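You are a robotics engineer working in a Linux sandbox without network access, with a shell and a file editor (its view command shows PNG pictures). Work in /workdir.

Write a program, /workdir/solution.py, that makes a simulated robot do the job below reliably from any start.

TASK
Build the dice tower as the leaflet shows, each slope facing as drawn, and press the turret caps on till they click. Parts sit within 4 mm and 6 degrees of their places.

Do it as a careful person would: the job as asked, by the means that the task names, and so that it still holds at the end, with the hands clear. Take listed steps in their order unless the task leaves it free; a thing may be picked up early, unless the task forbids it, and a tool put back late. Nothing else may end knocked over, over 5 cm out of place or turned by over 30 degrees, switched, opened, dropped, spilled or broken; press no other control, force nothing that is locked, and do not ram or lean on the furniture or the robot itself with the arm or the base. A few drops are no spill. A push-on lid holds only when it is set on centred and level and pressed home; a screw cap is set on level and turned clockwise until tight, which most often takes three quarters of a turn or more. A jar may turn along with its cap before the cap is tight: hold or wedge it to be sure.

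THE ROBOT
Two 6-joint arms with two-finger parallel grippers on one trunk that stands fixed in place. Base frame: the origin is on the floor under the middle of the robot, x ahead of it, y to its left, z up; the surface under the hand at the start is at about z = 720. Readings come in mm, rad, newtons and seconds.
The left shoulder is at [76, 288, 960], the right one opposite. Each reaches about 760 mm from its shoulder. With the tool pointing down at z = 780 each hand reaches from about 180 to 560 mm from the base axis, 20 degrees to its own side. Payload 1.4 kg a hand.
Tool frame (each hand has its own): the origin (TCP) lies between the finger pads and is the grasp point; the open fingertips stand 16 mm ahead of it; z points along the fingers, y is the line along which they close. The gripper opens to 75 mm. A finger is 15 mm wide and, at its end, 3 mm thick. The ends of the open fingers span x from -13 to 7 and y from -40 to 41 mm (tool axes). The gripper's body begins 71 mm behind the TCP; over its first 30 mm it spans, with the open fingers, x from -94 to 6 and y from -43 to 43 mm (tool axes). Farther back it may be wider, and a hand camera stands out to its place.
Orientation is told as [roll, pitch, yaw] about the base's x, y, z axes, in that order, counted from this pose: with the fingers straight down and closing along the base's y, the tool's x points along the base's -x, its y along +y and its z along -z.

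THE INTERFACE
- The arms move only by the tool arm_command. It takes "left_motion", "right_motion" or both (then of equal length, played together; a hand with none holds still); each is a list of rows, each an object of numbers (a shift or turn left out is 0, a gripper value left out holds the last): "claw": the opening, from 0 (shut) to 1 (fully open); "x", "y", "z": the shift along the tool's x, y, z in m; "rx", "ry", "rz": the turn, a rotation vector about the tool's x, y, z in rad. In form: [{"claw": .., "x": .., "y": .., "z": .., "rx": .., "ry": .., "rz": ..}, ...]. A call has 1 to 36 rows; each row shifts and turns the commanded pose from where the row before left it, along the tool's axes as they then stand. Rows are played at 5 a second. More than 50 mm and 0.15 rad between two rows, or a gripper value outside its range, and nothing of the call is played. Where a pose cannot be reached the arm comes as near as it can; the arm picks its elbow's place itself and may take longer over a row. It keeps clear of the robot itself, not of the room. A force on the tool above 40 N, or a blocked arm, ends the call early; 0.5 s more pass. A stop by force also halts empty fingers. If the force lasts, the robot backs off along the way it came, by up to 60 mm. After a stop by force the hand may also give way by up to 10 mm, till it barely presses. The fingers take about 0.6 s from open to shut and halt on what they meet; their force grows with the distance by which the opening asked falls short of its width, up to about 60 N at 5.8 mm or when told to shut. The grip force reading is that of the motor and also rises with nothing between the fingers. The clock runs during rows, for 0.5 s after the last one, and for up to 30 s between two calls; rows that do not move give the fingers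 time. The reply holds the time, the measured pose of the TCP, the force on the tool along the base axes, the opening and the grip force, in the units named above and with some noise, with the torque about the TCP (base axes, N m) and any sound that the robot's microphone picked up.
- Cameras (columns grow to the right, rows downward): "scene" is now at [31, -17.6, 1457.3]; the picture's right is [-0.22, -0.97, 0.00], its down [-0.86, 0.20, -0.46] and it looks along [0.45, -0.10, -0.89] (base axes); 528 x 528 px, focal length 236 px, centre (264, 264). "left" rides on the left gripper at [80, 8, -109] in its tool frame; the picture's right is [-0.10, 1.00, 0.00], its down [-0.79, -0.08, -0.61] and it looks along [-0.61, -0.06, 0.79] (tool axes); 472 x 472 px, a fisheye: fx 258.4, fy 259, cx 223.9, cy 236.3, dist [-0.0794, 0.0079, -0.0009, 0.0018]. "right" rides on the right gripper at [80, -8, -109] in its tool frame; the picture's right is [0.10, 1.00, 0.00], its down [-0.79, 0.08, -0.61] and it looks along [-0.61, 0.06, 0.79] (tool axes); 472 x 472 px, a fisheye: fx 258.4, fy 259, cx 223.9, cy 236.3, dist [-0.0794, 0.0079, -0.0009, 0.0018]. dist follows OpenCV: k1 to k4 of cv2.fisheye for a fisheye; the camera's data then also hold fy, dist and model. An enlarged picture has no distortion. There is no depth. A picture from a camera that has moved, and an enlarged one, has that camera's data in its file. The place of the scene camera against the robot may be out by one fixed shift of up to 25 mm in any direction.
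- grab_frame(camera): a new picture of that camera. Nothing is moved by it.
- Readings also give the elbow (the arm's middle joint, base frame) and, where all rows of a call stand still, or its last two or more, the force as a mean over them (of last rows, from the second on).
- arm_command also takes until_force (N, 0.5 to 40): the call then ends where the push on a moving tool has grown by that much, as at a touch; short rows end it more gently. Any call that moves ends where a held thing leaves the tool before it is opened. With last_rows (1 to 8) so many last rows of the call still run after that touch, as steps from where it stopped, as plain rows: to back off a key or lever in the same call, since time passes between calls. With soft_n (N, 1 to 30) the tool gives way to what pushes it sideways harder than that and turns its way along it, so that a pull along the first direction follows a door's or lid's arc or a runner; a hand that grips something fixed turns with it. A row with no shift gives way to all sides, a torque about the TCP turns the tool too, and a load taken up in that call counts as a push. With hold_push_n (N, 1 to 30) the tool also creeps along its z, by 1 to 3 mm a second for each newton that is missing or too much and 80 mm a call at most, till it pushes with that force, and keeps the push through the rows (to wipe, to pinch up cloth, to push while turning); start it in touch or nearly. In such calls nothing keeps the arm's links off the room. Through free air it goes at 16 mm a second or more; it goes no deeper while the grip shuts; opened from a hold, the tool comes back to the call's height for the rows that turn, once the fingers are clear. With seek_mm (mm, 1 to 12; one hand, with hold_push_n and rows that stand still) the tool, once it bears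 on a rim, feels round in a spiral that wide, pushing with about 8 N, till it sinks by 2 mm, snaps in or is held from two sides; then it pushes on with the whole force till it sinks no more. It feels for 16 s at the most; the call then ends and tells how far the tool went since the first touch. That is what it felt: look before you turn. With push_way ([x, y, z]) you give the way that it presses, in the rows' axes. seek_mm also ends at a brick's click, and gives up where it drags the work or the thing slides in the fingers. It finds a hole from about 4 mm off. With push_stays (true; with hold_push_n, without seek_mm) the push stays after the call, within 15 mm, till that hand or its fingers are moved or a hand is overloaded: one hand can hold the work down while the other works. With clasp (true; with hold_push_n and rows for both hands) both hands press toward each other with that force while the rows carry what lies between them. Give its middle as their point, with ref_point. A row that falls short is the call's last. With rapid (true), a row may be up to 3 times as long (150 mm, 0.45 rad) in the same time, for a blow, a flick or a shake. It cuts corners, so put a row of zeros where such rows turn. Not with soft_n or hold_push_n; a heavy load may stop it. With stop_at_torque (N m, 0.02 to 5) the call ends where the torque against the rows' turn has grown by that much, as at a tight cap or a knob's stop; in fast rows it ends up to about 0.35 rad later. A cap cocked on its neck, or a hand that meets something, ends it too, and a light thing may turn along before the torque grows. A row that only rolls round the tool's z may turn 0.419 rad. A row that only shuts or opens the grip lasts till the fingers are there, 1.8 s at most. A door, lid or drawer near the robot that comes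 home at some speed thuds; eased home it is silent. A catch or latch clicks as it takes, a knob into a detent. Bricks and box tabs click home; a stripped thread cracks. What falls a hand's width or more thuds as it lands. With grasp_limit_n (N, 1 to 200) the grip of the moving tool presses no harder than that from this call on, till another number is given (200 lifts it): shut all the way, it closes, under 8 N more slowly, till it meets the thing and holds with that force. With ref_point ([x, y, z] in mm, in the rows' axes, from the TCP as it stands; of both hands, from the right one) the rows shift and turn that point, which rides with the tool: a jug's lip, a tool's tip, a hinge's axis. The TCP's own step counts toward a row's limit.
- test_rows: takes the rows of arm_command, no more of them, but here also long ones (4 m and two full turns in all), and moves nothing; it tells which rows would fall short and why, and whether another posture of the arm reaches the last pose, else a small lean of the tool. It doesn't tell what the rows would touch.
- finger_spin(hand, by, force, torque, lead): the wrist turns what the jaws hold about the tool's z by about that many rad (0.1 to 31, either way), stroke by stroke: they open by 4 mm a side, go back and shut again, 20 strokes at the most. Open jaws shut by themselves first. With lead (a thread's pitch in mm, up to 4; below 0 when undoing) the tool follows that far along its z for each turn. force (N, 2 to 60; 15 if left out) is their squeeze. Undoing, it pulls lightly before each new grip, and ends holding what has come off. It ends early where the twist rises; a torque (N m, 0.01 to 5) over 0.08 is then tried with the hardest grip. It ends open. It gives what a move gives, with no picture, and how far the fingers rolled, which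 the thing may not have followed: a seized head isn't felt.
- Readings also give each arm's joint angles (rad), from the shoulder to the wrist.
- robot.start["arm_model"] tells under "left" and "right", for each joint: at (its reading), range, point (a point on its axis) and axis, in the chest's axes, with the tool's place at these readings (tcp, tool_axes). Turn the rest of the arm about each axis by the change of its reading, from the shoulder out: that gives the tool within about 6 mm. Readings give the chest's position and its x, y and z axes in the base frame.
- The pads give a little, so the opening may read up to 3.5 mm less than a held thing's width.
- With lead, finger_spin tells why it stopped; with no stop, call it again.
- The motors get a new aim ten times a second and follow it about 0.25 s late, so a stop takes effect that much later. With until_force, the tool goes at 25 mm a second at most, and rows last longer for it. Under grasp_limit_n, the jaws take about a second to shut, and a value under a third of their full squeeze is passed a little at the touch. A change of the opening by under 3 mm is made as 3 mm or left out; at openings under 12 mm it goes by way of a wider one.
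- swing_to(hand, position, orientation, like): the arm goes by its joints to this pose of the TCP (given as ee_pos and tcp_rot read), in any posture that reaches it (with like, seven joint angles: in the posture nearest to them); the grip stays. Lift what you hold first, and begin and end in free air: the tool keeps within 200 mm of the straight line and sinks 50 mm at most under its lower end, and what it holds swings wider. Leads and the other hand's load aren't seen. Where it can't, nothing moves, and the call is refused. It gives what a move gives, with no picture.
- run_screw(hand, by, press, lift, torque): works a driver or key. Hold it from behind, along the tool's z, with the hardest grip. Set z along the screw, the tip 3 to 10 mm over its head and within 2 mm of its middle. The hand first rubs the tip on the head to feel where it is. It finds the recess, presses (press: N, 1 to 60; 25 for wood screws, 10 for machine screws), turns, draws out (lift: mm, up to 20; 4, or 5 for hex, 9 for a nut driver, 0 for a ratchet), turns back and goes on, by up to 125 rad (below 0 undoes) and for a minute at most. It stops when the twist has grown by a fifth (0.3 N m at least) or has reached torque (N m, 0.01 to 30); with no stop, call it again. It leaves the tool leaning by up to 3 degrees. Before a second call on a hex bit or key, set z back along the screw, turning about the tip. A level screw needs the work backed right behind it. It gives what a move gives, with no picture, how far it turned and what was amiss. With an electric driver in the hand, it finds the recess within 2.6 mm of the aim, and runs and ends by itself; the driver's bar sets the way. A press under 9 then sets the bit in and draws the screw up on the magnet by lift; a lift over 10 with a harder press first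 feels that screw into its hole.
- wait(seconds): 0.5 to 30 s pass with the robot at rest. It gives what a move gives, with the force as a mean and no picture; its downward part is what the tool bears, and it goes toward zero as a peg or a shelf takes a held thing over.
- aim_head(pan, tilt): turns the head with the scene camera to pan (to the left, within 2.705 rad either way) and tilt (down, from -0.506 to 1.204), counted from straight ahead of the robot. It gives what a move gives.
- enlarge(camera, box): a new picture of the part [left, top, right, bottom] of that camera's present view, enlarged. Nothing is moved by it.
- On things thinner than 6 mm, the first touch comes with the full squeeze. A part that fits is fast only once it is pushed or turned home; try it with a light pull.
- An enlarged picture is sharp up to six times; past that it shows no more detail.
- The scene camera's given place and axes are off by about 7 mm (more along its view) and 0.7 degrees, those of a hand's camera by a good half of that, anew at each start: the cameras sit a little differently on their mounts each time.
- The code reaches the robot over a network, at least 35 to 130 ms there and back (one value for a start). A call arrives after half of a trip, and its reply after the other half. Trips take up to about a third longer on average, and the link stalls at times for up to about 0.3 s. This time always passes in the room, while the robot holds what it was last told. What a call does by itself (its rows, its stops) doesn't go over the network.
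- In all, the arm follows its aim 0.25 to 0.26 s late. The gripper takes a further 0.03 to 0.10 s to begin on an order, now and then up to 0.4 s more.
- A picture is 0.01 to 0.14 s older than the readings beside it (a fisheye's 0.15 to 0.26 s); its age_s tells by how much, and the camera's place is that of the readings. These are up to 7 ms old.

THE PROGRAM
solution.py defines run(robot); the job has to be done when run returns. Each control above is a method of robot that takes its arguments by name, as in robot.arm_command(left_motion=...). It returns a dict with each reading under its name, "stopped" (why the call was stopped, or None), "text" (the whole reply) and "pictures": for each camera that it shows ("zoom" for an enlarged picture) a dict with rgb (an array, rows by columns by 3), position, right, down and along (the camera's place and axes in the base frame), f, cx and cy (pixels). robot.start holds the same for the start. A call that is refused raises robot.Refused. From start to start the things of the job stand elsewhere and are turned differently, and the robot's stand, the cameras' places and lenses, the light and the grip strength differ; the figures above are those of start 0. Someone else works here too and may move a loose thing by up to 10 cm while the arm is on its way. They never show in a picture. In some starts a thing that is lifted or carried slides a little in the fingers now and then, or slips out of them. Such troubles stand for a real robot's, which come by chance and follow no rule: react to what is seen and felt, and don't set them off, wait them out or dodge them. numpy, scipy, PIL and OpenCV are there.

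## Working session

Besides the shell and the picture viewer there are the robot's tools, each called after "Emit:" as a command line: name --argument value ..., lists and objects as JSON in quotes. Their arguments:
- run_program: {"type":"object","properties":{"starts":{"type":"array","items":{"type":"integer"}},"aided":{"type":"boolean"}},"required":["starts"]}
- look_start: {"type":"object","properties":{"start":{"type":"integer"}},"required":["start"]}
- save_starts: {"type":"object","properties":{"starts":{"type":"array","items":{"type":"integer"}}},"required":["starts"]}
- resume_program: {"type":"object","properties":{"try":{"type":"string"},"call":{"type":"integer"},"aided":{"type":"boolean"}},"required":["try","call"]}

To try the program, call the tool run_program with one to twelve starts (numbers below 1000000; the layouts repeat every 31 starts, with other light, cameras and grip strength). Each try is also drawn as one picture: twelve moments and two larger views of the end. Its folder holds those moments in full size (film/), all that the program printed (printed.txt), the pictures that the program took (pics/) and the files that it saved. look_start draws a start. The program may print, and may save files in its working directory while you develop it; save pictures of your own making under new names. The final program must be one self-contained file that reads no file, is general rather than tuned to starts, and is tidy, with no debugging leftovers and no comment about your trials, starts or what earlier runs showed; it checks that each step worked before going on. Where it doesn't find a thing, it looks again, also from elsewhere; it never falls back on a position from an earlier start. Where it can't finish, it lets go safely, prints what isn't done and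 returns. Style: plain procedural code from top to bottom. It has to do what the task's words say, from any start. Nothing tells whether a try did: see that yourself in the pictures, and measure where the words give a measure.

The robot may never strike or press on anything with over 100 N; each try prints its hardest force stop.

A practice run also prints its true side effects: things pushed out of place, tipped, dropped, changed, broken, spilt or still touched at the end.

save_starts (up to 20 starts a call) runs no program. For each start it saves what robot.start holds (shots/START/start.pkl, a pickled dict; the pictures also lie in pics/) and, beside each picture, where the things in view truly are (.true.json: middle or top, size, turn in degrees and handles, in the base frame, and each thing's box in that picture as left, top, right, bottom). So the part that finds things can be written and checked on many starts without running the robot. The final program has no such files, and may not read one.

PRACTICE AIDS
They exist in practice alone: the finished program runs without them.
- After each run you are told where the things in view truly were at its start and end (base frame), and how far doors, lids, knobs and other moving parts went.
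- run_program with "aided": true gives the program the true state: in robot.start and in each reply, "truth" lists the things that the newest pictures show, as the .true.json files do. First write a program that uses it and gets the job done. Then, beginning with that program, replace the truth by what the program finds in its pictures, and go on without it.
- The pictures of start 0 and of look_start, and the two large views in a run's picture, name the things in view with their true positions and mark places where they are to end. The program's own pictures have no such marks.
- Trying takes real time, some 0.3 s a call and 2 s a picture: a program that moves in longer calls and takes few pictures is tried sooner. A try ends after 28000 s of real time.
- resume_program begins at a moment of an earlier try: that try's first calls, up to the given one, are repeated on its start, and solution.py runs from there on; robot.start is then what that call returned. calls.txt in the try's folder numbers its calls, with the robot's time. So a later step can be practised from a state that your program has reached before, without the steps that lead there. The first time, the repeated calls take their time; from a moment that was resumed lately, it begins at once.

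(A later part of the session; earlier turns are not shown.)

```bash
cd /workdir && cat src/9_job.py
```

```text
# ---------------------------------------------------------------- taking and setting down

def even_weights(upright=1.0, span=25.0):
    """How much an error counts along and about the room's axes."""
    return np.diag([1, 1, upright, 25, 25, span])


def grip_doubts(part, mm, degrees, lengthwise=1.0):
    """The doubts of a part's pose along and about its axes. Held by its faces, a plate or post lies flat between the pads."""
    if part.kind not in (*PLATES, "post") or not holder_of(part):
        return mm, degrees
    across = np.abs(holder_of(part).grip[1, :3]) > 0.7
    return np.where(across, 0.5, (mm, mm, mm * lengthwise)), np.where(across, degrees, 0.5)


def squared(kind, grip):
    """A grip on a plate or post, with its faces turned flat to the pads and midway between them."""
    if kind not in (*PLATES, "post"):
        return grip
    across, pad = np.abs(grip[1, :3]).argmax(), shift(0, 0, PAD)
    axis = np.cross(grip[:3, across], (0, np.sign(grip[1, across]), 0))
    grip = pad @ from_step(np.r_[0, 0, 0, unit(axis) * np.arcsin(length(axis))]) @ inverse(pad) @ grip
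    return shift(0, -moved(grip, KINDS[kind].model.middle)[1]) @ grip


def allow_for_sliding(views, part):
    """Most edges of an upright part fit at any height, so this tries whether its ends fit better higher up or lower down."""
    fits = [refine(views, part.kind, lifted(part.pose, height), (0.4, 0.4, 2 if height else 0.3), 0.3, screens_besides(part))
            for height in (0, 3.5, -3, -8, -13)]
    set_pose(part, max(fits, key=lambda item: item[1] + 0.02 * (item is fits[0]))[0])


def find_in_fingers(arm):
    """Sees how the held part lies, which may have slid or swung between the pads; tells whether it shows."""
    part, pad, fits = arm.held, shift(0, 0, PAD), []
    corners, screens = KINDS[part.kind].model.corners, screens_besides(part)
    for swings, doubts in (((0, 0, -0.2, 0.2, -0.4, 0.4), (2, 6, 4, 4, 4, 4)), (np.arange(-1.6, 1.7, 0.2), [5] * 17)):
        poses = hand_pose(arm) @ pad @ turn(Y, np.array(swings)) @ inverse(pad) @ squared(part.kind, arm.grip)
        view = hand_view(arm, moved(poses if fits else poses[:1], corners).reshape(-1, 3), 20)
        for pose, doubt in zip(poses, doubts):
            pose, edges, colours = refine([view], part.kind, pose, *grip_doubts(part, doubt, 1.25 * doubt), screens, pose)
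            fits.append((pose, edges * (0.75 + 0.25 * colours)))
            if fits[-1][1] > 0.7 and len(fits) <= 6:
                break
        pose, quality = max(fits, key=lambda item: item[1] + 0.05 * (item is fits[0]))
        if quality > 0.55:
            break
    if quality > 0.45:
        set_pose(part, pose)
        arm.grip = inverse(hand_pose(arm)) @ pose
    return quality > 0.45


def check_grip(arm):
    part, before = arm.held, arm.grip
    if not find_in_fingers(arm):
        raise Trouble(f"the {part.kind} does not show in the fingers")
    if not near(part.kind, before, arm.grip, 7, 7):
        raise Replan


def sight_for_taking(arm, part, planned, doubts, needed=True):
    if not look_at_part(arm, part, *doubts) and needed:
        raise Trouble(f"the {part.kind} is not where it was")
    if not near(part.kind, planned, part.pose, 16, 16):
        raise Replan


def seize(arm, part, held_at, width):
    """Shuts the fingers on a part and lifts it free."""
    set_fingers(arm, 0)
    if not (EMPTY if part.kind in PLATES else width - 4) < arm.gap < width + 3:
        raise Trouble(f"the fingers have missed the {part.kind}")
    arm.held, arm.grip, part.home = part, squared(part.kind, inverse(held_at)), part.pose
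    rise, part.rise, part.racked = part.rise, KINDS[part.kind].rise, False
    glide(arm, lifted(hand_pose(arm), rise), 10, free=False)
    check_grip(arm)


def take(arm, part, width, tool):
    """Takes a part with the tool at the given pose. The hand pauses where the room gets narrow."""
    planned, held_at = part.pose, inverse(part.pose) @ tool
    narrow, wide = openings(width)
    others = [thing for thing in obstacles(arm) if thing is not part]
    room = [room_at(arm, part.kind, held_at, tool, part.rise, gap, others) for gap in (narrow, wide)]
    set_fingers(arm, wide if room[1] > min(4, room[0] - 0.5) else narrow)
    travel_to(arm, drawn(tool, part.rise))
    sight_for_taking(arm, part, planned, ((4, 4, 3), 1 if part.racked else 3, 0.035))
    line_up(arm, drawn(part.pose @ held_at, part.rise), (0, 0, PAD), even_weights(0.3 + abs(tool[2, 1])), 2.5)
    heights = np.arange(0, part.rise, 3)
    joints = joints_for(arm, np.array([drawn(part.pose @ held_at, height) for height in heights]))
    tight = heights[clearance(arm, joints, arm.gap, obstacles(arm), floor=False) < 6.5]
    for height, pace in [(tight.max() + 3, 14), (0, 6)] if len(tight) else [(0, 10)]:
        glide(arm, drawn(part.pose @ held_at, height or 1.5), pace, free=height > 0)
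        sight_for_taking(arm, part, planned, (1.5, 0.7 if part.racked else 1.5), height > 0)
        weights = even_weights(max(0.4 if height else 0.8, abs(tool[2, 1])))
        if line_up(arm, drawn(part.pose @ held_at, height), (0, 0, PAD), weights, 1.1) > 5:
            raise Trouble(f"something keeps the hand from the {part.kind}")
    seize(arm, part, held_at, width)


def let_go(arm, rise):
    """Takes all strain off the arm, opens the fingers and draws them up."""
    arm.held = None
    follow(arm, [joints_now(arm)], free=False)
    set_fingers(arm, openings(arm.gap + 1.5)[0])
    glide(arm, lifted(hand_pose(arm), rise), free=False)


def same_turn(kind, pose, like):
    """The pose of a part, turned in the way that looks the same and comes nearest to another pose."""
    turned = pose @ spins(KINDS[kind].folds)
    return untwisted(kind, turned[np.einsum("nij,ij->n", turned[:, :3, :3], like[:3, :3]).argmax()], like)


def lower_onto(arm, pose, rise):
    """Sets the held part down at a pose from right above it, and lets go."""
    goal = same_turn(arm.held.kind, pose, arm.held.pose) @ inverse(arm.grip)
    glide(arm, lifted(goal, 9))
    line_up(arm, lifted(goal, 7), arm.grip[:3, 3], np.diag([0.4, 0.4, 0.4, 70, 70, 30]), 1.1)
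    glide(arm, lifted(goal, -5), 4, free=False)
    let_go(arm, rise)


def set_down(arm, place, tools):
    """Sets the held part down. One that could topple stays between the fingers, which slide along it to the next grasp."""
    part = arm.held
    travel_to(arm, lifted(tools[0], place.rise))
    check_grip(arm)
    lower_onto(arm, place.pose, 0 if place.keeper else place.rise)
    if place.keeper:
        glide(arm, tools[1], 8, free=False)
        seize(arm, part, inverse(part.pose) @ hand_pose(arm), 4)
    elif not look_at_part(arm, part, (3, 3, 2), 3):
        raise Trouble(f"the {part.kind} does not stand as it was set down")
    part.sure = True


def put_back(arm):
    """Sets the held part down where it was taken from or, failing that, on free ground as low as the arm can."""
    part, shape, dice, poses = arm.held, KINDS[arm.held.kind].model, world.dice, []
    for place in free_places(part, 200):
        tool = turn(Z, dice.uniform(-np.pi, np.pi)) @ turn(Y, dice.uniform(-0.8, 0.8)) @ DOWN
        pose, spot = tool @ arm.grip, moved(place.pose, shape.middle)
        lowest = min(moved(pose, shape.corners)[:, 2].min(), (HAND_OUTLINE @ tool[2]).min() - 5)
        poses.append(shift(*(spot - moved(pose, shape.middle))[:2], ground(spot) - lowest) @ pose)
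    for pose in [part.home, *sorted(poses, key=lambda pose: moved(pose, shape.balance)[2])]:
        joints = joints_for(arm, np.array([lifted(pose, height) for height in (5, 30, part.rise)]) @ inverse(arm.grip))
        if leeway(arm, joints).min() > 0 and clearance(arm, joints, arm.gap, obstacles(arm), part, False).min() > -3:
            travel(arm, joints[-1])
            lower_onto(arm, pose, part.rise)
            part.sure = part.kind == "base"
            return
    raise Trouble(f"no place to set the {part.kind} down")


# ---------------------------------------------------------------- building a part in

def post_watch(arm, step):
    """Brings the other hand to where its camera sees best how the held part meets its seat."""
    part, edges = arm.held, KINDS[step.kind].model.edges
    seat = same_turn(part.kind, the_base().pose @ step.seat, part.pose)
    hovering, lower = lifted(seat, step.entries[-1] + 4), edges[edges[:, 2] < 30]
    tools = np.array([hovering, seat]) @ inverse(arm.grip)
    marks = moved(hovering, lower[::len(lower) // 30 + 1])
    marks = np.vstack([marks, marks[::2] * (1, 1, 0) + (hovering[2, 3] - 3) * UP])
    postures = [joints for joints in joints_for(arm, tools) if leeway(arm, joints) > -0.1]
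    watch(other(arm), part, marks, moved(tools[0], arm.mount[:3, 3]), postures)


def look_at_work(arm, part, point):
    """Fits a part and the tower together, in the pictures of all three cameras.

    Gives the views and how well the part fits.
    """
    base, parts, radius = the_base(), built_in(), max(KINDS[part.kind].model.radius + 15, 80)
    views = [hand_view(arm, point, radius), hand_view(other(arm), point, radius, 2.5, 0.5), head_view(point, 130, 2.5, 0.3)]
    stand = hinge(base.pose, point, 2.0, 0.5)
    tower = [body(KINDS["base"].model, stand)] + [
        body(KINDS[thing.kind].model, stand + hinge(thing.seat, thing.seat[:3, 3], 0.3, 0.4)) for thing in parts]
    work = body(KINDS[part.kind].model, hinge(part.pose, middle_of(part), *grip_doubts(part, 2.0, 2.0, 0.1), part.pose))
    screens = screens_besides(base, part, *parts)
    for view, loose in zip(views, (stand[0], views[1].chain[0], views[2].chain[0])):
        search([view], tower, loose, screens + [work], 2000)
    search(views, [work], work.chain[0], screens + tower)
    fit(views, tower + [work], screens, (4, 3, 2, 2))
    if np.average([item.agree for item in tower], weights=[item.count + 1 for item in tower]) < 0.45:
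        raise Trouble("the tower is not where it was")
    for thing, fitted in zip(parts, tower[1:]):
        if fitted.agree > 0.55:
            thing.seat = chained(fitted.chain[2:])
        elif fitted.count > 200 and fitted.agree < 0.25:
            thing.step, thing.sure = None, False
            raise Trouble(f"the {thing.kind} has left its place")
    set_pose(base, chained(stand))
    part.pose = untwisted(part.kind, chained(work.chain), part.pose)
    for view in views:
        view.chain = [link(chained(view.chain))]
    return views, work.agree


def entry_pose(step, part, height):
    """The pose for a part at a height over its seat, allowing for how the posts that guide it lean."""
    nominal = np.array([(x, y, 167.0) for x, y in step.guides])
    lean = np.eye(4)
    if len(nominal):
        tops = np.array([moved(post.seat, (0, 0, 159)) for post in all_of("post")])
        tops = tops[length(tops - nominal[:, None]).argmin(1)]
        a, b = ((points - points.mean(0)) @ (1, 1j, 0) for points in (nominal, tops))
        lean = shift(*tops.mean(0)[:2]) @ turn(Z, np.angle(np.vdot(a, b) + 1)) @ shift(*-nominal.mean(0)[:2])
    return same_turn(part.kind, the_base().pose @ lean @ lifted(step.seat, height), part.pose)


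def height_over(step, part, points=((0, 0, 0),)):
    """How far the highest of some points of a part, by default the middle of its foot, is over its seat."""
    return moved(inverse(the_base().pose) @ part.pose, points)[:, 2].max() - step.seat[2, 3]


def hover_at(arm, step, entry, within):
    """Lines the held part up just over an entry, such that turning the shoulder alone leads it in.

    Tells how fast that lowers it.
    """
    part = arm.held
    for attempt in range(6):
        views, quality = look_at_work(arm, part, entry_pose(step, part, entry)[:3, 3])
        if quality < 0.45:
            raise Trouble(f"the {part.kind} is not in the fingers as it was")
        if attempt == 0:
            allow_for_sliding(views, part)
        arm.grip = inverse(hand_pose(arm)) @ part.pose
        pose = entry_pose(step, part, entry + step.tip * step.weights[5]) @ turn(Y, step.tip)
        joints, foot = joints_for(arm, pose @ inverse(arm.grip)), arm.grip[:3, 3]
        if leeway(arm, joints) < -0.01:
            raise Trouble(f"the {arm.name} arm cannot hold the {part.kind} over its place")
        sink = jacobian(arm, joints, foot)[:3, 1]
        goal, slant = tool_pose(arm, joints + SHOULDER * 3.5 / sink[2]), np.eye(6)
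        slant[:2, 2] = -sink[:2] / sink[2]
        weights = step.weights[:, None] * np.kron(np.eye(2), pose[:3, :3].T) @ slant
        if length(error_from(arm, goal, foot, weights)) < within * (1.2 + 0.15 * attempt):
            break
        far = length(moved(goal, foot) - part.pose[:3, 3]) > 12
        if far:
            glide(arm, lifted(goal, 2), 10)
        if line_up(arm, goal, foot, weights, max(within, 1.3 * far)) > 6:
            raise Trouble(f"something keeps the {part.kind} from its place")
    return sink[2]


def push_on(arm, force, point):
    """Pushes with a force from where the tool is."""
    follow(arm, [joints_now(arm)], beyond=strain(arm, joints_now(arm), np.array(force, float), point), free=False)


def jiggle(arm, step, down, aside, tip=0.0):
    """Bears down on the held part while pushing it in circles round its place and twisting it to and fro."""
    part, angles = arm.held, np.arange(1, 17) * np.pi / 8
    pose = entry_pose(step, part, height_over(step, part)) @ turn(Y, tip)
    joints = joints_near(arm, pose @ inverse(arm.grip), joints_now(arm))
    across = np.c_[np.cos(2 * angles), np.sin(2 * angles)] * step.weights[:2] @ pose[:2, :2].T
    wrenches = np.r_[aside * np.c_[across, np.zeros((16, 3)), 72 * np.sin(angles)], np.zeros((1, 6))] - down * np.eye(6)[2]
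    loose = joints - arm.offsets + np.where(SHOULDER, arm.trail[1], arm.trail.mean(0)) + load_strain(arm, joints)
    send(arm, loose + wrenches @ jacobian(arm, joints, arm.grip[:3, 3]) / STIFFNESS)


def enter(arm, step, entry, within):
    """Lines the held part up, dips it into an entry and feels for the opening if need be. Tells if it is in."""
    part, corners = arm.held, KINDS[step.kind].model.corners
    sink = hover_at(arm, step, entry, within)
    depth = height_over(step, part) - entry + 5.5
    follow(arm, joints_now(arm) - np.outer(eased(3), SHOULDER) * depth / sink, free=False)
    for aside in (1.2, 1.7, 2.2, 2.7, None):
        if length((inverse(entry_pose(step, part, 0)) @ part.pose)[:2, 3] * step.weights[:2]) > 5:
            break
        if height_over(step, part, corners[corners[:, 2] == 0]) < entry - 2:
            return True
        if aside:
            jiggle(arm, step, 2.0, aside, step.tip)
    return False


def lower_to(arm, step, height):
    """Slides the held part down to a height over its seat, and eases it on where it sticks. Tells if it got there.

    A panel weaves from side to side, so that a post that it has tipped outward drops back over its edge.
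    """
    part, stalls = arm.held, 0
    weave = 0.03 * (step.kind in PANELS and height == 0)
    while height_over(step, part) > height + (3 if height else 2 + 1.2 * min(stalls, 2)):
        if stalls == (2 if weave else 4):
            return False
        before, weave = height_over(step, part), -weave
        landing = height == 0 and before < 14
        next_height = -3 if landing else max(before - (22 if weave else 30), height or 7)
        goal = entry_pose(step, part, next_height) @ shift(0, weave * next_height) @ inverse(arm.grip)
        glide(arm, goal, 2.5 if landing else 7, free=False)
        if before - height_over(step, part) < max(0.3 * (before - next_height), 1):
            stalls += 1
            jiggle(arm, step, 1 + 2 * stalls, 1.4 + 0.5 * stalls)
    return True


def press_cap(arm, step, clicks):
    """Presses harder and harder till there is a further click."""
    for force in (6, 11, 16, 21, 26, 31):
        if world.clicks == clicks:
            push_on(arm, (0, 0, -force), arm.grip[:3, 3])
    return world.clicks > clicks or height_over(step, arm.held) < 1.5


def slide_in(arm, step):
    """Leads the held part through its entries and down to its seat. Tells if it got there."""
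    clicks, last = world.clicks, 4 if step.kind == "cap" else 0
    for entry, then in zip(step.entries, [height + 8 for height in step.entries[1:]] + [last]):
        if not (enter(arm, step, entry, step.within if then == last else 1.3) and lower_to(arm, step, then)):
            return False
    if step.kind == "cap":
        return press_cap(arm, step, clicks)
    push_on(arm, (0, 0, -6), arm.grip[:3, 3])
    return True


def join_watch(arm, part):
    """Brings a hand's camera to look at a part from another side than the other hand's does."""
    watch(arm, part, marks_on(part), (hand_pose(other(arm)) @ other(arm).mount)[:3, 3], [joints_now(other(arm))])


def check_seat(arm, part, step):
    """Looks whether a loose part sits in its place, if need be again from elsewhere; if so, notes it as built in."""
    seat = same_turn(part.kind, step.seat, inverse(the_base().pose) @ part.pose)
    for again in (False, True):
        if again:
            join_watch(arm, part)
        views, quality = look_at_work(arm, part, middle_of(part))
        seated = body(KINDS[part.kind].model, hinge(the_base().pose @ seat, middle_of(part), 0.4, 0.4))
        fit(views, [seated], screens_besides(part), (3, 2, 2))
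        if seated.agree > quality - 0.02:
            part.pose, quality = chained(seated.chain), seated.agree
        if quality > 0.55 and near(part.kind, the_base().pose @ seat, part.pose, 3, 4.5):
            part.step, part.seat = step, inverse(the_base().pose) @ part.pose
            return True
    return False


def build_in(arm, place, tool):
    part, step = arm.held, place.step
    travel_to(arm, shift(*place.aside, place.rise) @ tool)
    check_grip(arm)
    post_watch(arm, step)
    for _ in range(4):
        if slide_in(arm, step):
            break
        glide(arm, lifted(hand_pose(arm), step.entries[0] + 14 - height_over(step, part)), 8, free=False)
    else:
        raise Trouble(f"the {part.kind} does not go into its place")
    part.rise = place.rise
    let_go(arm, min(place.rise, 153 - step.seat[2, 3] if step.kind in ("ramp", "chute") else 70) + 10)
    if not check_seat(arm, part, step):
        raise Trouble(f"the {part.kind} does not sit right")


# ---------------------------------------------------------------- the job

def hop(parts, goals):
    """Moves the first of the parts that can be taken one hop toward one of the goals; tells whether it is there."""
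    for part in parts:
        holder = holder_of(part)
        if not holder and not part.sure:
            look_closely(part)
            raise Replan
        if not holder and not part.racked:
            set_pose(part, settled(part.kind, part.pose, 5))
        plan = plan_for(part, goals)
        if plan:
            break
        if holder:
            put_back(holder)
            raise Replan
    else:
        raise Trouble(f"no way to take the {parts[0].kind}")
    try:
        park(other(plan.arm))
        if not holder:
            take(plan.arm, part, plan.width, plan.tools[0])
        if plan.place and plan.place.step:
            build_in(plan.arm, plan.place, plan.tools[1])
        elif plan.place:
            set_down(plan.arm, plan.place, plan.tools[1:])
    except Trouble:
        part.failures.append((world.arms.index(plan.arm), plan.tools[0]))
        part.sure = part.racked or part.kind == "base"
        raise
    return plan.place in goals


def back_off(arm):
    """After trouble: strikes off a part that has fallen, opens the fingers unless they hold one, and rises clear."""
    if arm.held and arm.gap < EMPTY:
        part, arm.held, seat = arm.held, None, the_base().pose @ open_steps()[0].seat
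        if part.kind == "base":
            set_pose(part, shift(*part.pose[:2, 3], TABLE) @ turn(Z, heading(part.pose)))
        elif length((part.pose - seat)[:2, 3]) < 6:
            part.pose, part.sure = seat, False
        else:
            world.things.remove(part)
    if arm.held:
        find_in_fingers(arm)
    elif EMPTY < arm.gap < OPEN - 10:
        set_fingers(arm, openings(arm.gap)[0])
    for _ in range(8):
        higher = lifted(hand_pose(arm), 25)
        room = clearance(arm, joints_now(arm)[None], arm.gap, obstacles(arm), arm.held)[0]
        if room > 18 or leeway(arm, joints_for(arm, higher)) < 0:
            break
        glide(arm, higher, free=False)


def building_site():
    """The best place for the base where both arms reach every seat, and the parts that are in its way."""
    sites = np.array([shift(x, y) @ turn(Z, yaw) for x, y, yaw in product(
        (340, 360, 380, 400, 420), range(-170, 20, 20), (-0.35, -0.22, -0.08))])
    found = []
    for pose in set_on_table("base", sites):
        there = [new_thing("base", pose)]
        in_the_way = [part for part in loose_parts()
                      if distances(moved(part.pose, KINDS[part.kind].model.corners), there, 99).min() < 45]
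        work = sum(10 if part.racked else 1 for part in in_the_way) + 0.7 * (not near("base", the_base().pose, pose, 20, 7))
        farthest = min(length((pose @ STEPS[-1].seat - arm.root)[:2, 3]) for arm in world.arms)
        awkward = length((pose[:2, 3] - (375, -75)) / 70) + abs(heading(pose) + 0.25) * 3 + max(farthest - 520, 0) / 40
        found.append((work + awkward, pose, in_the_way))
    if not found:
        raise Trouble("there is no level place to build on")
    return min(found, key=lambda item: item[0])[1:]


def ready_base():
    """Tells whether the base stands free on the building site; if not, makes one hop toward that."""
    base, held = the_base(), next((arm.held for arm in world.arms if arm.held), None)
    world.site, in_the_way = building_site()
    if near("base", base.pose, world.site, 20, 7) and (held.kind == STEPS[0].kind if held else not in_the_way):
        return True
    part = held or (in_the_way + [base])[0]
    if part is base:
        hop([base], [place_at(world.site, KINDS["base"].rise)])
    else:
        places = free_places(part, 300)
        for place in places:
            place.cost += max(min(length(place.pose[:2, 3] - arm.root[:2, 3]) for arm in world.arms) - 380, 0) / 20
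        hop([part], sorted(places, key=lambda place: place.cost)[:40])
    return False


def do_step():
    """One hop toward having the first open step done; tells whether it is."""
    if not built_in() and not ready_base():
        return False
    step = open_steps()[0]
    seat, parts = seat_place(step, the_base().pose), [part for part in all_of(step.kind) if not part.step]
    for part in parts:
        if not part.sure and not holder_of(part) and near(step.kind, seat.pose, part.pose, 12, 10):
            for arm in world.arms:
                join_watch(arm, part)
            if check_seat(world.arms[0], part, step):
                return True
    for arm in world.arms:
        if arm.held and arm.held.kind != step.kind:
            put_back(arm)
    if not parts:
        hunt(step.kind)
        return False
    parts.sort(key=lambda part: (len(part.failures) // 2, length(middle_of(part) - seat.pose[:3, 3])))
    begun = [part for part in parts if holder_of(part)] + [part for part in parts if near(step.kind, seat.pose, part.pose, 40, 30)]
    return hop(begun[:1] or parts, [seat])


def persist():
    """Works at the next step till it is done, and takes stock anew after each trouble."""
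    troubles, upset = 0, False
    for _ in range(36):
        try:
            if upset:
                for arm in world.arms:
                    back_off(arm)
                survey()
                upset = False
            if do_step():
                return
        except Replan:
            continue
        except (Trouble, ValueError) as trouble:
            troubles, upset = troubles + 1, True
            if troubles > 8:
                raise Trouble(trouble)
            print(f"Trying again: {trouble}.")
    raise Trouble("no progress")


def withdraw(arm):
    """Sets down what the hand still holds, and takes it clear of the tower."""
    try:
        if open_steps():
            back_off(arm)
        if arm.held:
            put_back(arm)
        park(arm)
    except Trouble as trouble:
        print(f"The {arm.name} hand is not clear: {trouble}.")


def set_up(robot):
    world.robot, world.lenses, world.dice = robot, robot.start["pictures"], np.random.default_rng(0)
    world.arms = [new_arm("left", 1), new_arm("right", -1)]
    world.things = [new_thing(kind, shift(0, 0, TABLE)) for kind in ("mast", "trunk")]
    world.mirages, world.boards, world.clicks = [], [], 0
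    world.grasps = {kind: grasps_of(kind) for kind in HOLDS}
    note(robot.start)
    for arm in world.arms:
        arm.mount = inverse(hand_pose(arm)) @ camera_pose(world.lenses[arm.name])
    for arm in world.arms:
        aim_afresh(arm)


def run(robot):
    set_up(robot)
    try:
        get_bearings()
        for _ in range(2 * len(STEPS)):
            if open_steps():
                persist()
    except Trouble as trouble:
        print(f"Stopped: {trouble}.")
    for arm in world.arms:
        withdraw(arm)
    if open_steps():
        print(f"Not built in: {', '.join(step.kind for step in open_steps())}.")
    else:
        print("The tower is built.")
```

```bash
cd /workdir && cat src/2_vision.py src/5_room.py
```

```text
# ---------------------------------------------------------------- fitting models to pictures

def link(pose, mm=0.0, degrees=0.0):
    """A pose that a fit may change, with its doubt along and about its own axes."""
    return Record(pose=pose.copy(), doubt=np.r_[np.ones(3) * mm, np.radians(np.ones(3) * degrees)])


def hinge(pose, point, mm, degrees, axes=np.eye(4)):
    """A chain for a pose that is in doubt about a given point, along and about the axes of the room or of another pose."""
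    frame = shift(*point - axes[:3, 3]) @ axes
    return [link(frame, mm, degrees), link(inverse(frame) @ pose)]


def chained(chain):
    T = np.eye(4)
    for part in chain:
        T = T @ part.pose
    return T


def body(shape, chain):
    return Record(model=shape, chain=chain)


def camera_pose(picture):
    u, _, v = np.linalg.svd(np.array([picture["right"], picture["down"], picture["along"]]).T)
    T = shift(*picture["position"])
    T[:3, :3] = u @ v
    return T


def as_view(picture, chain):
    light = cv2.GaussianBlur(picture["rgb"].astype(np.float32) ** 1.5 / 16, (0, 0), 0.7)
    return Record(rgb=picture["rgb"], light=light, chain=chain, far=None, f=picture["f"],
                  centre=np.array([picture["cx"], picture["cy"]]) - 0.5, size=np.array(light.shape[1::-1]))


def pixels(view, points):
    """Where points, given in the camera's frame, lie in an enlarged picture."""
    return view.centre + view.f * points[..., :2] / np.maximum(points[..., 2:], 1e-3)


def hidden(solids, eyes, points):
    """Which of the points have one of the solids between them and the eye. A solid around the eye doesn't count."""
    hit = np.zeros(len(points), bool)
    reach, ray = length(eyes - points), unit(eyes - points)
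    for piece in solids:
        middle = piece.points.mean(0)
        radius = length(piece.points - middle).max()
        ahead = ((middle - points) * ray).sum(1)
        i = np.flatnonzero(~hit & (length(middle - points) ** 2 - ahead ** 2 < radius ** 2) & (ahead > -radius))
        if len(i):
            rate = ray[i] @ piece.planes[:, :3].T
            t = -(points[i] @ piece.planes[:, :3].T + piece.planes[:, 3] + 0.15) / np.where(np.abs(rate) < 1e-9, 1e-9, rate)
            enter, leave = np.where(rate <= -1e-9, t, 0).max(1), np.where(rate > -1e-9, t, 1e9).min(1)
            hit[i] = (np.maximum(enter, 0) < leave) & (leave < reach[i])
    return hit


def facing_edges(shape, eyes):
    ray = unit(eyes[..., None, :] - shape.edges)
    left, right = (ray * shape.left).sum(-1), (ray * shape.right).sum(-1)
    across = np.abs((ray * shape.along).sum(-1)) < 0.985
    return np.where(shape.smooth, left * right < 0, np.maximum(left, right) > 0.02) & across


def in_sight(view, thing, points, i, screens):
    """Those of the thing's points, numbered i, that lie in the picture with nothing in front of them."""
    pose, camera = chained(thing.chain), chained(view.chain)
    u = pixels(view, moved(inverse(camera) @ pose, points[i]))
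    i = i[((u > 4) & (u < view.size - 5)).all(1)]
    for screen in screens:
        if len(i):
            into = inverse(chained(screen.chain))
            i = i[~hidden(screen.model.solids, moved(into, camera[:3, 3]), moved(into @ pose, points[i]))]
    return i


def seen_edges(view, thing, screens):
    eye = moved(inverse(chained(thing.chain)), chained(view.chain)[:3, 3])
    return in_sight(view, thing, thing.model.edges, np.flatnonzero(facing_edges(thing.model, eye)), screens)


def trace(view, thing, i):
    """Edge points in the picture: pixels, normals, places before the camera, and pixels along the normal per mm."""
    into = inverse(chained(view.chain)) @ chained(thing.chain)
    places = moved(into, thing.model.edges[i])
    u = pixels(view, places)
    slope = np.stack([pixels(view, places + 0.01 * axis) - u for axis in np.eye(3)], -1) * 100
    way = unit(np.einsum("nij,nj->ni", slope, thing.model.along[i] @ into[:3, :3].T))
    normal = np.c_[-way[:, 1], way[:, 0]]
    return u, normal, places, np.einsum("nij,ni->nj", slope, normal)


def nearest_edge(view, u, normal, reach):
    """How many pixels along its normal each point is from a step in colour, and how strong that is."""
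    offsets = np.arange(-2 * reach - 1, 2 * reach + 2) * 0.5
    strip = 0
    for aside in (-1.5, 0, 1.5):
        p = ((u + aside * normal[:, ::-1] * (1, -1))[:, None] + normal[:, None] * offsets[:, None]).astype(np.float32)
        strip = strip + cv2.remap(view.light, p[..., 0], p[..., 1], cv2.INTER_LINEAR, borderMode=cv2.BORDER_REPLICATE)
    step = length((strip[:, 2:] - strip[:, :-2]) / (strip.mean(1, keepdims=True) + 60))
    peak = (step[:, 1:-1] >= step[:, :-2]) & (step[:, 1:-1] > step[:, 2:])
    k = np.argmax(peak * np.sqrt(np.minimum(step[:, 1:-1], 0.25)) * np.exp(-(offsets[2:-2] / reach) ** 2), axis=1)
    row = np.arange(len(u))
    a, b, c = step[row, k], step[row, k + 1], step[row, k + 2]
    return offsets[k + 2] + 0.25 * np.clip((a - c) / np.minimum(a - 2 * b + c, -1e-6), -1, 1), b * peak[row, k]


def fit(views, bodies, screens=(), reaches=(6, 4, 3, 3, 2, 2)):
    """Moves all links in doubt till model edges lie on picture edges, and notes on each body how well they do."""
    chains = [item.chain for item in [*views, *bodies]]
    links = list({id(part): part for chain in chains for part in chain if part.doubt.any()}.values())
    column = {id(part): 6 * k for k, part in enumerate(links)}
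    first = [inverse(part.pose) for part in links]
    prior = np.concatenate([1 / np.maximum(part.doubt, 1e-5) ** 2 for part in links])
    for thing in bodies:
        thing.agree, thing.count = 0.0, 0
    for number, reach in enumerate(reaches):
        if number in (0, len(reaches) // 2):
            pairs = [(view, k, seen_edges(view, thing, [*bodies, *screens])) for view in views for k, thing in enumerate(bodies)]
        found = []
        for view, k, i in pairs:
            if len(i):
                u, normal, places, gain = trace(view, bodies[k], i)
                camera = chained(view.chain)
                places, gain, rows = moved(camera, places), gain @ camera[:3, :3].T, np.zeros((len(i), len(prior)))
                for sign, chain in ((1, bodies[k].chain), (-1, view.chain)):
                    for depth, part in enumerate(chain):
                        if id(part) in column:
                            frame = chained(chain[:depth + 1])
                            local, at = gain @ frame[:3, :3], column[id(part)]
                            rows[:, at:at + 6] += sign * np.c_[local, np.cross(moved(inverse(frame), places), local)]
                found.append((rows, *nearest_edge(view, u, normal, reach), np.full(len(i), k), length(gain)))
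        if not found:
            return
        rows, miss, strength, owner, scale = map(np.concatenate, zip(*found))
        used = np.concatenate([to_step(before @ part.pose) for before, part in zip(first, links)])
        change = np.zeros(len(prior))
        for width in (0.6, 0.35, 0.25):
            weight = np.clip((strength - 0.015) / 0.08, 0, 1) / (1 + ((miss - rows @ change) / (width * reach)) ** 2) ** 2
            change = np.linalg.solve(rows.T @ (rows * weight[:, None]) + np.diag(prior), rows.T @ (weight * miss) - prior * used)
        for part in links:
            part.pose = part.pose @ from_step(change[column[id(part)]:][:6])
    good = (np.abs(miss - rows @ change) < np.maximum(0.9, 0.12 * scale)) & (strength > 0.03)
    for k, thing in enumerate(bodies):
        thing.count = (owner == k).sum()
        thing.agree = good[owner == k].sum() / max(thing.count, 1)


def edge_distances(view):
    """For each of eight directions, how far (in quarter pixels) every pixel is from an edge that runs that way."""
    if view.far is None:
        level = cv2.GaussianBlur(np.log(view.light + 20), (0, 0), 0.7)
        gx, gy = cv2.Sobel(level, cv2.CV_32F, 1, 0), cv2.Sobel(level, cv2.CV_32F, 0, 1)
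        xx, xy, yy = (np.einsum("ijk,ijk->ij", a, b) for a, b in ((gx, gx), (gx, gy), (gy, gy)))
        way, size = 0.5 * np.arctan2(2 * xy, xx - yy), 125 * np.sqrt(xx + yy)
        edge = cv2.Canny((size * np.cos(way)).astype(np.int16), (size * np.sin(way)).astype(np.int16), 25, 45, L2gradient=True)
        rows, columns = np.nonzero(edge)
        view.far = np.empty((8, *edge.shape), np.uint8)
        for k in range(8):
            alike, free = np.cos(2 * way[rows, columns] - k * np.pi / 4) > 0.8, np.ones_like(edge)
            free[rows[alike], columns[alike]] = 0
            view.far[k] = np.minimum(cv2.distanceTransform(free, cv2.DIST_L2, 3) * 4, 255)
    return view.far


def direction_number(normal):
    return np.round(np.arctan2(normal[..., 1], normal[..., 0]) * 8 / np.pi).astype(int) % 8


def edge_worth(width):
    return (1 / (1 + (np.arange(256) / 4 / width) ** 2)).astype(np.float32)


def search(views, bodies, loose, screens=(), count=3000):
    """Moves one link, anywhere within its doubt, to where the most model edges lie near picture edges."""
    dice, found = np.random.default_rng(0), []
    for (number, view), thing in product(enumerate(views), bodies):
        on_body, on_view = ([part is loose for part in item.chain] for item in (thing, view))
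        i = seen_edges(view, thing, [*bodies, *screens]) if any(on_body) != any(on_view) else []
        if len(i):
            sign, chain = (1, thing.chain[:on_body.index(True) + 1]) if any(on_body) else (-1, view.chain[:on_view.index(True) + 1])
            u, normal, places, _ = trace(view, thing, i)
            into = inverse(chained(view.chain)) @ chained(chain)
            local = moved(inverse(into), places)
            motions = [*np.eye(3), *(np.cross(axis, local) for axis in np.eye(3))]
            slope = np.stack([pixels(view, moved(into, local + sign * 1e-4 * motion)) - u for motion in motions], -1) * 1e4
            found.append((u, slope * loose.doubt, direction_number(normal), np.full(len(i), number)))
    if not found:
        return
    u, slope, direction, owner = map(np.concatenate, zip(*found))
    some = dice.permutation(len(u))[:240]
    u, slope, direction, owner = u[some], slope[some], direction[some], owner[some]

    def score(trials, width):
        total = 0
        for number, view in enumerate(views):
            i = owner == number
            p = (slope[i] @ trials.T + u[i, :, None] + 0.5).astype(np.int32).clip(0, view.size[:, None] - 1)
            total = total + edge_worth(width)[edge_distances(view)[direction[i, None], p[:, 1], p[:, 0]]].sum(0)
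        return total / len(u) - 0.004 * (trials ** 2).sum(1)

    gain = np.einsum("nij,nik->jk", slope, slope) / len(u)
    trials = np.vstack([np.zeros(6), dice.normal(size=(count, 6))])
    for width in np.geomspace(max(np.sqrt(np.trace(gain)) / 5, 2), 1.2, 6):
        best = trials[np.argsort(-score(trials, width))[:count // 30]]
        jitter = np.linalg.cholesky(np.linalg.inv(gain / (0.6 * width) ** 2 + 6 * np.eye(6)))
        trials = np.vstack([best, np.repeat(best, 14, 0) + dice.normal(size=(14 * len(best), 6)) @ jitter.T])
    loose.pose = loose.pose @ from_step(trials[score(trials, 1.2).argmax()] * loose.doubt)


# ---------------------------------------------------------------- keeping clear

MARGIN = 28.0
LEVERS = np.array([500, 500, 420, 300, 240, 140])
FINGER = KINDS["finger_b"].model
FINGER_POINTS = np.vstack([FINGER.edges[::2], FINGER.spots[:90], FINGER.corners])
HAND_BALLS = np.array([(x, y, -86, 17) for x in np.linspace(-83, -7, 6) for y in np.linspace(-33, 33, 5)]
                      + [(-84, y, -68, 12) for y in np.linspace(-33, 33, 5)]
                      + [(-44, 0, z, 37) for z in range(-125, -200, -24)]
                      + [(x, 0, -137, 17) for x in (0, 22, 44, 66)] + [(92, y, -125, 20) for y in (-9, 9)], float)
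WRIST_BALLS = np.array([(-58, 0, 0, 44), (-82, 0, 0, 44), (-25, 0, -50, 36)], float)
FOREARM_BALLS = np.array([(0, 0, z, 48) for z in range(-250, 1, 50)], float)
HAND_OUTLINE = np.array([(x, 0, z, 1.0) for x, z in ((5.6, 16), (-5.3, 16), (-16.6, 4), (-97, -55), (102, -113))])
HEEL = np.array([(x, y, -57) for x in (-95, 6) for y in (-45, 0, 45)], float)


def finger_things(pose, gap):
    return [new_thing(kind, pose @ shift(0, side * gap / 2)) for kind, side in (("finger_a", -1), ("finger_b", 1))]


def arm_things(arm, joints=None):
    frames = arm_frames(arm, joints_now(arm) if joints is None else joints)
    return finger_things(frames[6], arm.gap) + [new_thing("hand", frames[6]), new_thing("wrist", frames[4])] + [
        new_thing("limb", frames[k] @ shift(0, 0, -250)) for k in (2, 3)]


def obstacles(arm):
    return [thing for thing in world.things if thing is not arm.held] + arm_things(other(arm))


def hand_balls(gap):
    """Balls that stand for the hand, as rows of place and radius in the tool's frame."""
    finger = np.c_[FINGER_POINTS + (0, gap / 2, 0), np.zeros(len(FINGER_POINTS))]
    return np.vstack([finger, finger * (1, -1, 1, 1), HAND_BALLS])


def distances(points, things, limit):
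    """How far the points are from the nearest of the things, up to a limit."""
    least = np.full(points.shape[:-1], float(limit))
    for thing in things:
        shape, berth = KINDS[thing.kind].model, KINDS[thing.kind].berth
        middle = moved(thing.pose, shape.middle)
        close = np.einsum("...i,...i->...", points - middle, points - middle) < (shape.radius + berth + limit) ** 2
        if close.any():
            least[close] = np.minimum(least[close], box_distances(points[close], thing.pose, shape.boxes) - berth)
    return least


def clearance(arm, joints, gap, things, carried=None, floor=True):
    """For each row of joint angles, how far the arm and what it carries stay from the things and the table."""
    frames, balls = arm_frames(arm, joints), hand_balls(gap)
    if carried is not None:
        shape = KINDS[carried.kind].model
        outside = moved(arm.grip, np.vstack([shape.spots[:120], shape.edges[::len(shape.edges) // 100 + 1]]))
        balls = np.vstack([balls, np.c_[outside, np.zeros(len(outside))]])
    groups = (frames[6], balls), (frames[4], WRIST_BALLS), (frames[3], FOREARM_BALLS)
    points = np.concatenate([moved(frame, some[:, :3]) for frame, some in groups], -2)
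    radii = np.concatenate([some[:, 3] for _, some in groups])
    room = points[..., 2] - ground(points, 6) + (1.5 if floor else 50)
    for some, limit in ((radii == 0, MARGIN + 5), (radii > 0, 110)):
        room[:, some] = np.minimum(room[:, some], distances(points[:, some], things, limit))
    camera = moved(inverse(frames[1]) @ frames[6], HAND_BALLS[-2:, :3])
    from_upper_arm = length(camera - camera.clip(0, LINKS[1][:3, 3])).min(-1) - 62
    return np.minimum((room - radii).min(-1), from_upper_arm)


def span(a, b):
    return length((a - b) * LEVERS)


def route(arm, goal):
    """Joint angles to go through, so that the arm comes to the goal by a short way with room to spare."""
    start, things = joints_now(arm), obstacles(arm)
    at_ends = clearance(arm, np.array([start, goal]), arm.gap, things, arm.held) - 2

    def free(a, b):
        steps = np.linspace(a, b, int(span(a, b) / 18) + 2)
        wanted = np.minimum(np.minimum(at_ends[0] + 0.1 * span(steps, start), at_ends[1] + 0.1 * span(steps, goal)), MARGIN)
        return all((clearance(arm, steps[k::4], arm.gap, things, arm.held) >= wanted[k::4]).all()
                   for k in (2, 0, 1, 3) if k < len(steps))

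    if free(start, goal):
        return [goal]
    trees, ways = [[(0.0, [start])], [(0.0, [goal])]], []
    for attempt in range(600):
        if len(ways) * attempt > 200:
            break
        share = np.clip(world.dice.uniform(-0.3, 1.3), 0, 1)
        via = start + share * (goal - start) + (world.dice.normal(size=6) * 30 - (0, 45, 20, 0, 0, 0)) * (1.5 + attempt / 40) / LEVERS
        via = np.clip(via, LOWEST + arm.offsets + 0.03, HIGHEST + arm.offsets - 0.03)
        if clearance(arm, via[None], arm.gap, things, arm.held)[0] < min(MARGIN, at_ends.min() + 5):
            continue
        reached = []
        for tree in trees:
            ranked = sorted(tree, key=lambda node: 0.6 * node[0] + span(node[1][-1], via))[:3]
            for cost, path in ranked:
                if free(path[-1], via):
                    tree.append((cost + span(path[-1], via) + 60, path + [via]))
                    reached.append(tree[-1])
                    break
        if len(reached) == 2:
            ways.append((reached[0][0] + reached[1][0], reached[0][1][1:-1] + reached[1][1][::-1]))
    if not ways:
        raise Trouble(f"no free way for the {arm.name} arm")
    return min(ways, key=lambda way: way[0])[1]


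def travel(arm, goal):
    stops = [joints_now(arm), *route(arm, goal)]
    follow(arm, np.vstack([swing(arm, a, b) for a, b in zip(stops, stops[1:])]))


def travel_to(arm, pose):
    """Travels to a pose of the tool, or to one close by."""
    goal = joints_near(arm, pose, joints_now(arm))
    if length(to_step(inverse(pose) @ tool_pose(arm, goal)) * (1, 1, 1, 60, 60, 60)) > 12:
        raise Trouble(f"the {arm.name} arm cannot reach so far")
    travel(arm, goal)


def park(arm):
    """Takes the arm out to its own side, where it hides nothing from the head."""
    rest = np.array([0.9 * arm.side, 0.3, 1.4, 1.3, 0, 0])
    if span(joints_now(arm), rest) > 60:
        travel(arm, rest)


def viewpoints(arm, point, nearest, farthest, things, room, around=1.3):
    """Joint angles that bring the point before the hand's camera with room around the arm, and the camera's places."""
    count, dice = 1200, world.dice
    toward = np.arctan2(*(point - arm.root[:3, 3])[1::-1])
    sight = turn(Z, toward + dice.uniform(-around, around, count)) @ turn(Y, dice.uniform(-1.35, -0.1, count)) @ DOWN
    eyes = point - dice.uniform(nearest, farthest, (count, 1)) * sight[:, :3, 2]
    poses = sight @ turn(Z, dice.uniform(-0.8, 0.8, count)) @ turn(Y, 0.25)
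    poses[:, :3, 3] = eyes - poses[:, :3, :3] @ arm.mount[:3, 3]
    joints = joints_for(arm, poses)
    i = np.flatnonzero(leeway(arm, joints) > 0.12)[:220]
    i = i[clearance(arm, joints[i], arm.gap, things, arm.held) > min(room, MARGIN)]
    i = i[(distances(moved(poses[i], HAND_BALLS[:, :3]), things, room + 40) - HAND_BALLS[:, 3]).min(-1) > room]
    return joints[i], eyes[i]


def share_in_sight(eyes, points, things):
    """For each eye, the share of the points that none of the things hide."""
    pairs = np.repeat(eyes, len(points), 0), np.tile(points, (len(eyes), 1))
    clear = np.ones(len(pairs[0]), bool)
    for thing in things:
        clear[clear] = ~hidden(KINDS[thing.kind].model.solids, *(moved(inverse(thing.pose), ends[clear]) for ends in pairs))
    return clear.reshape(len(eyes), len(points)).mean(1)
```

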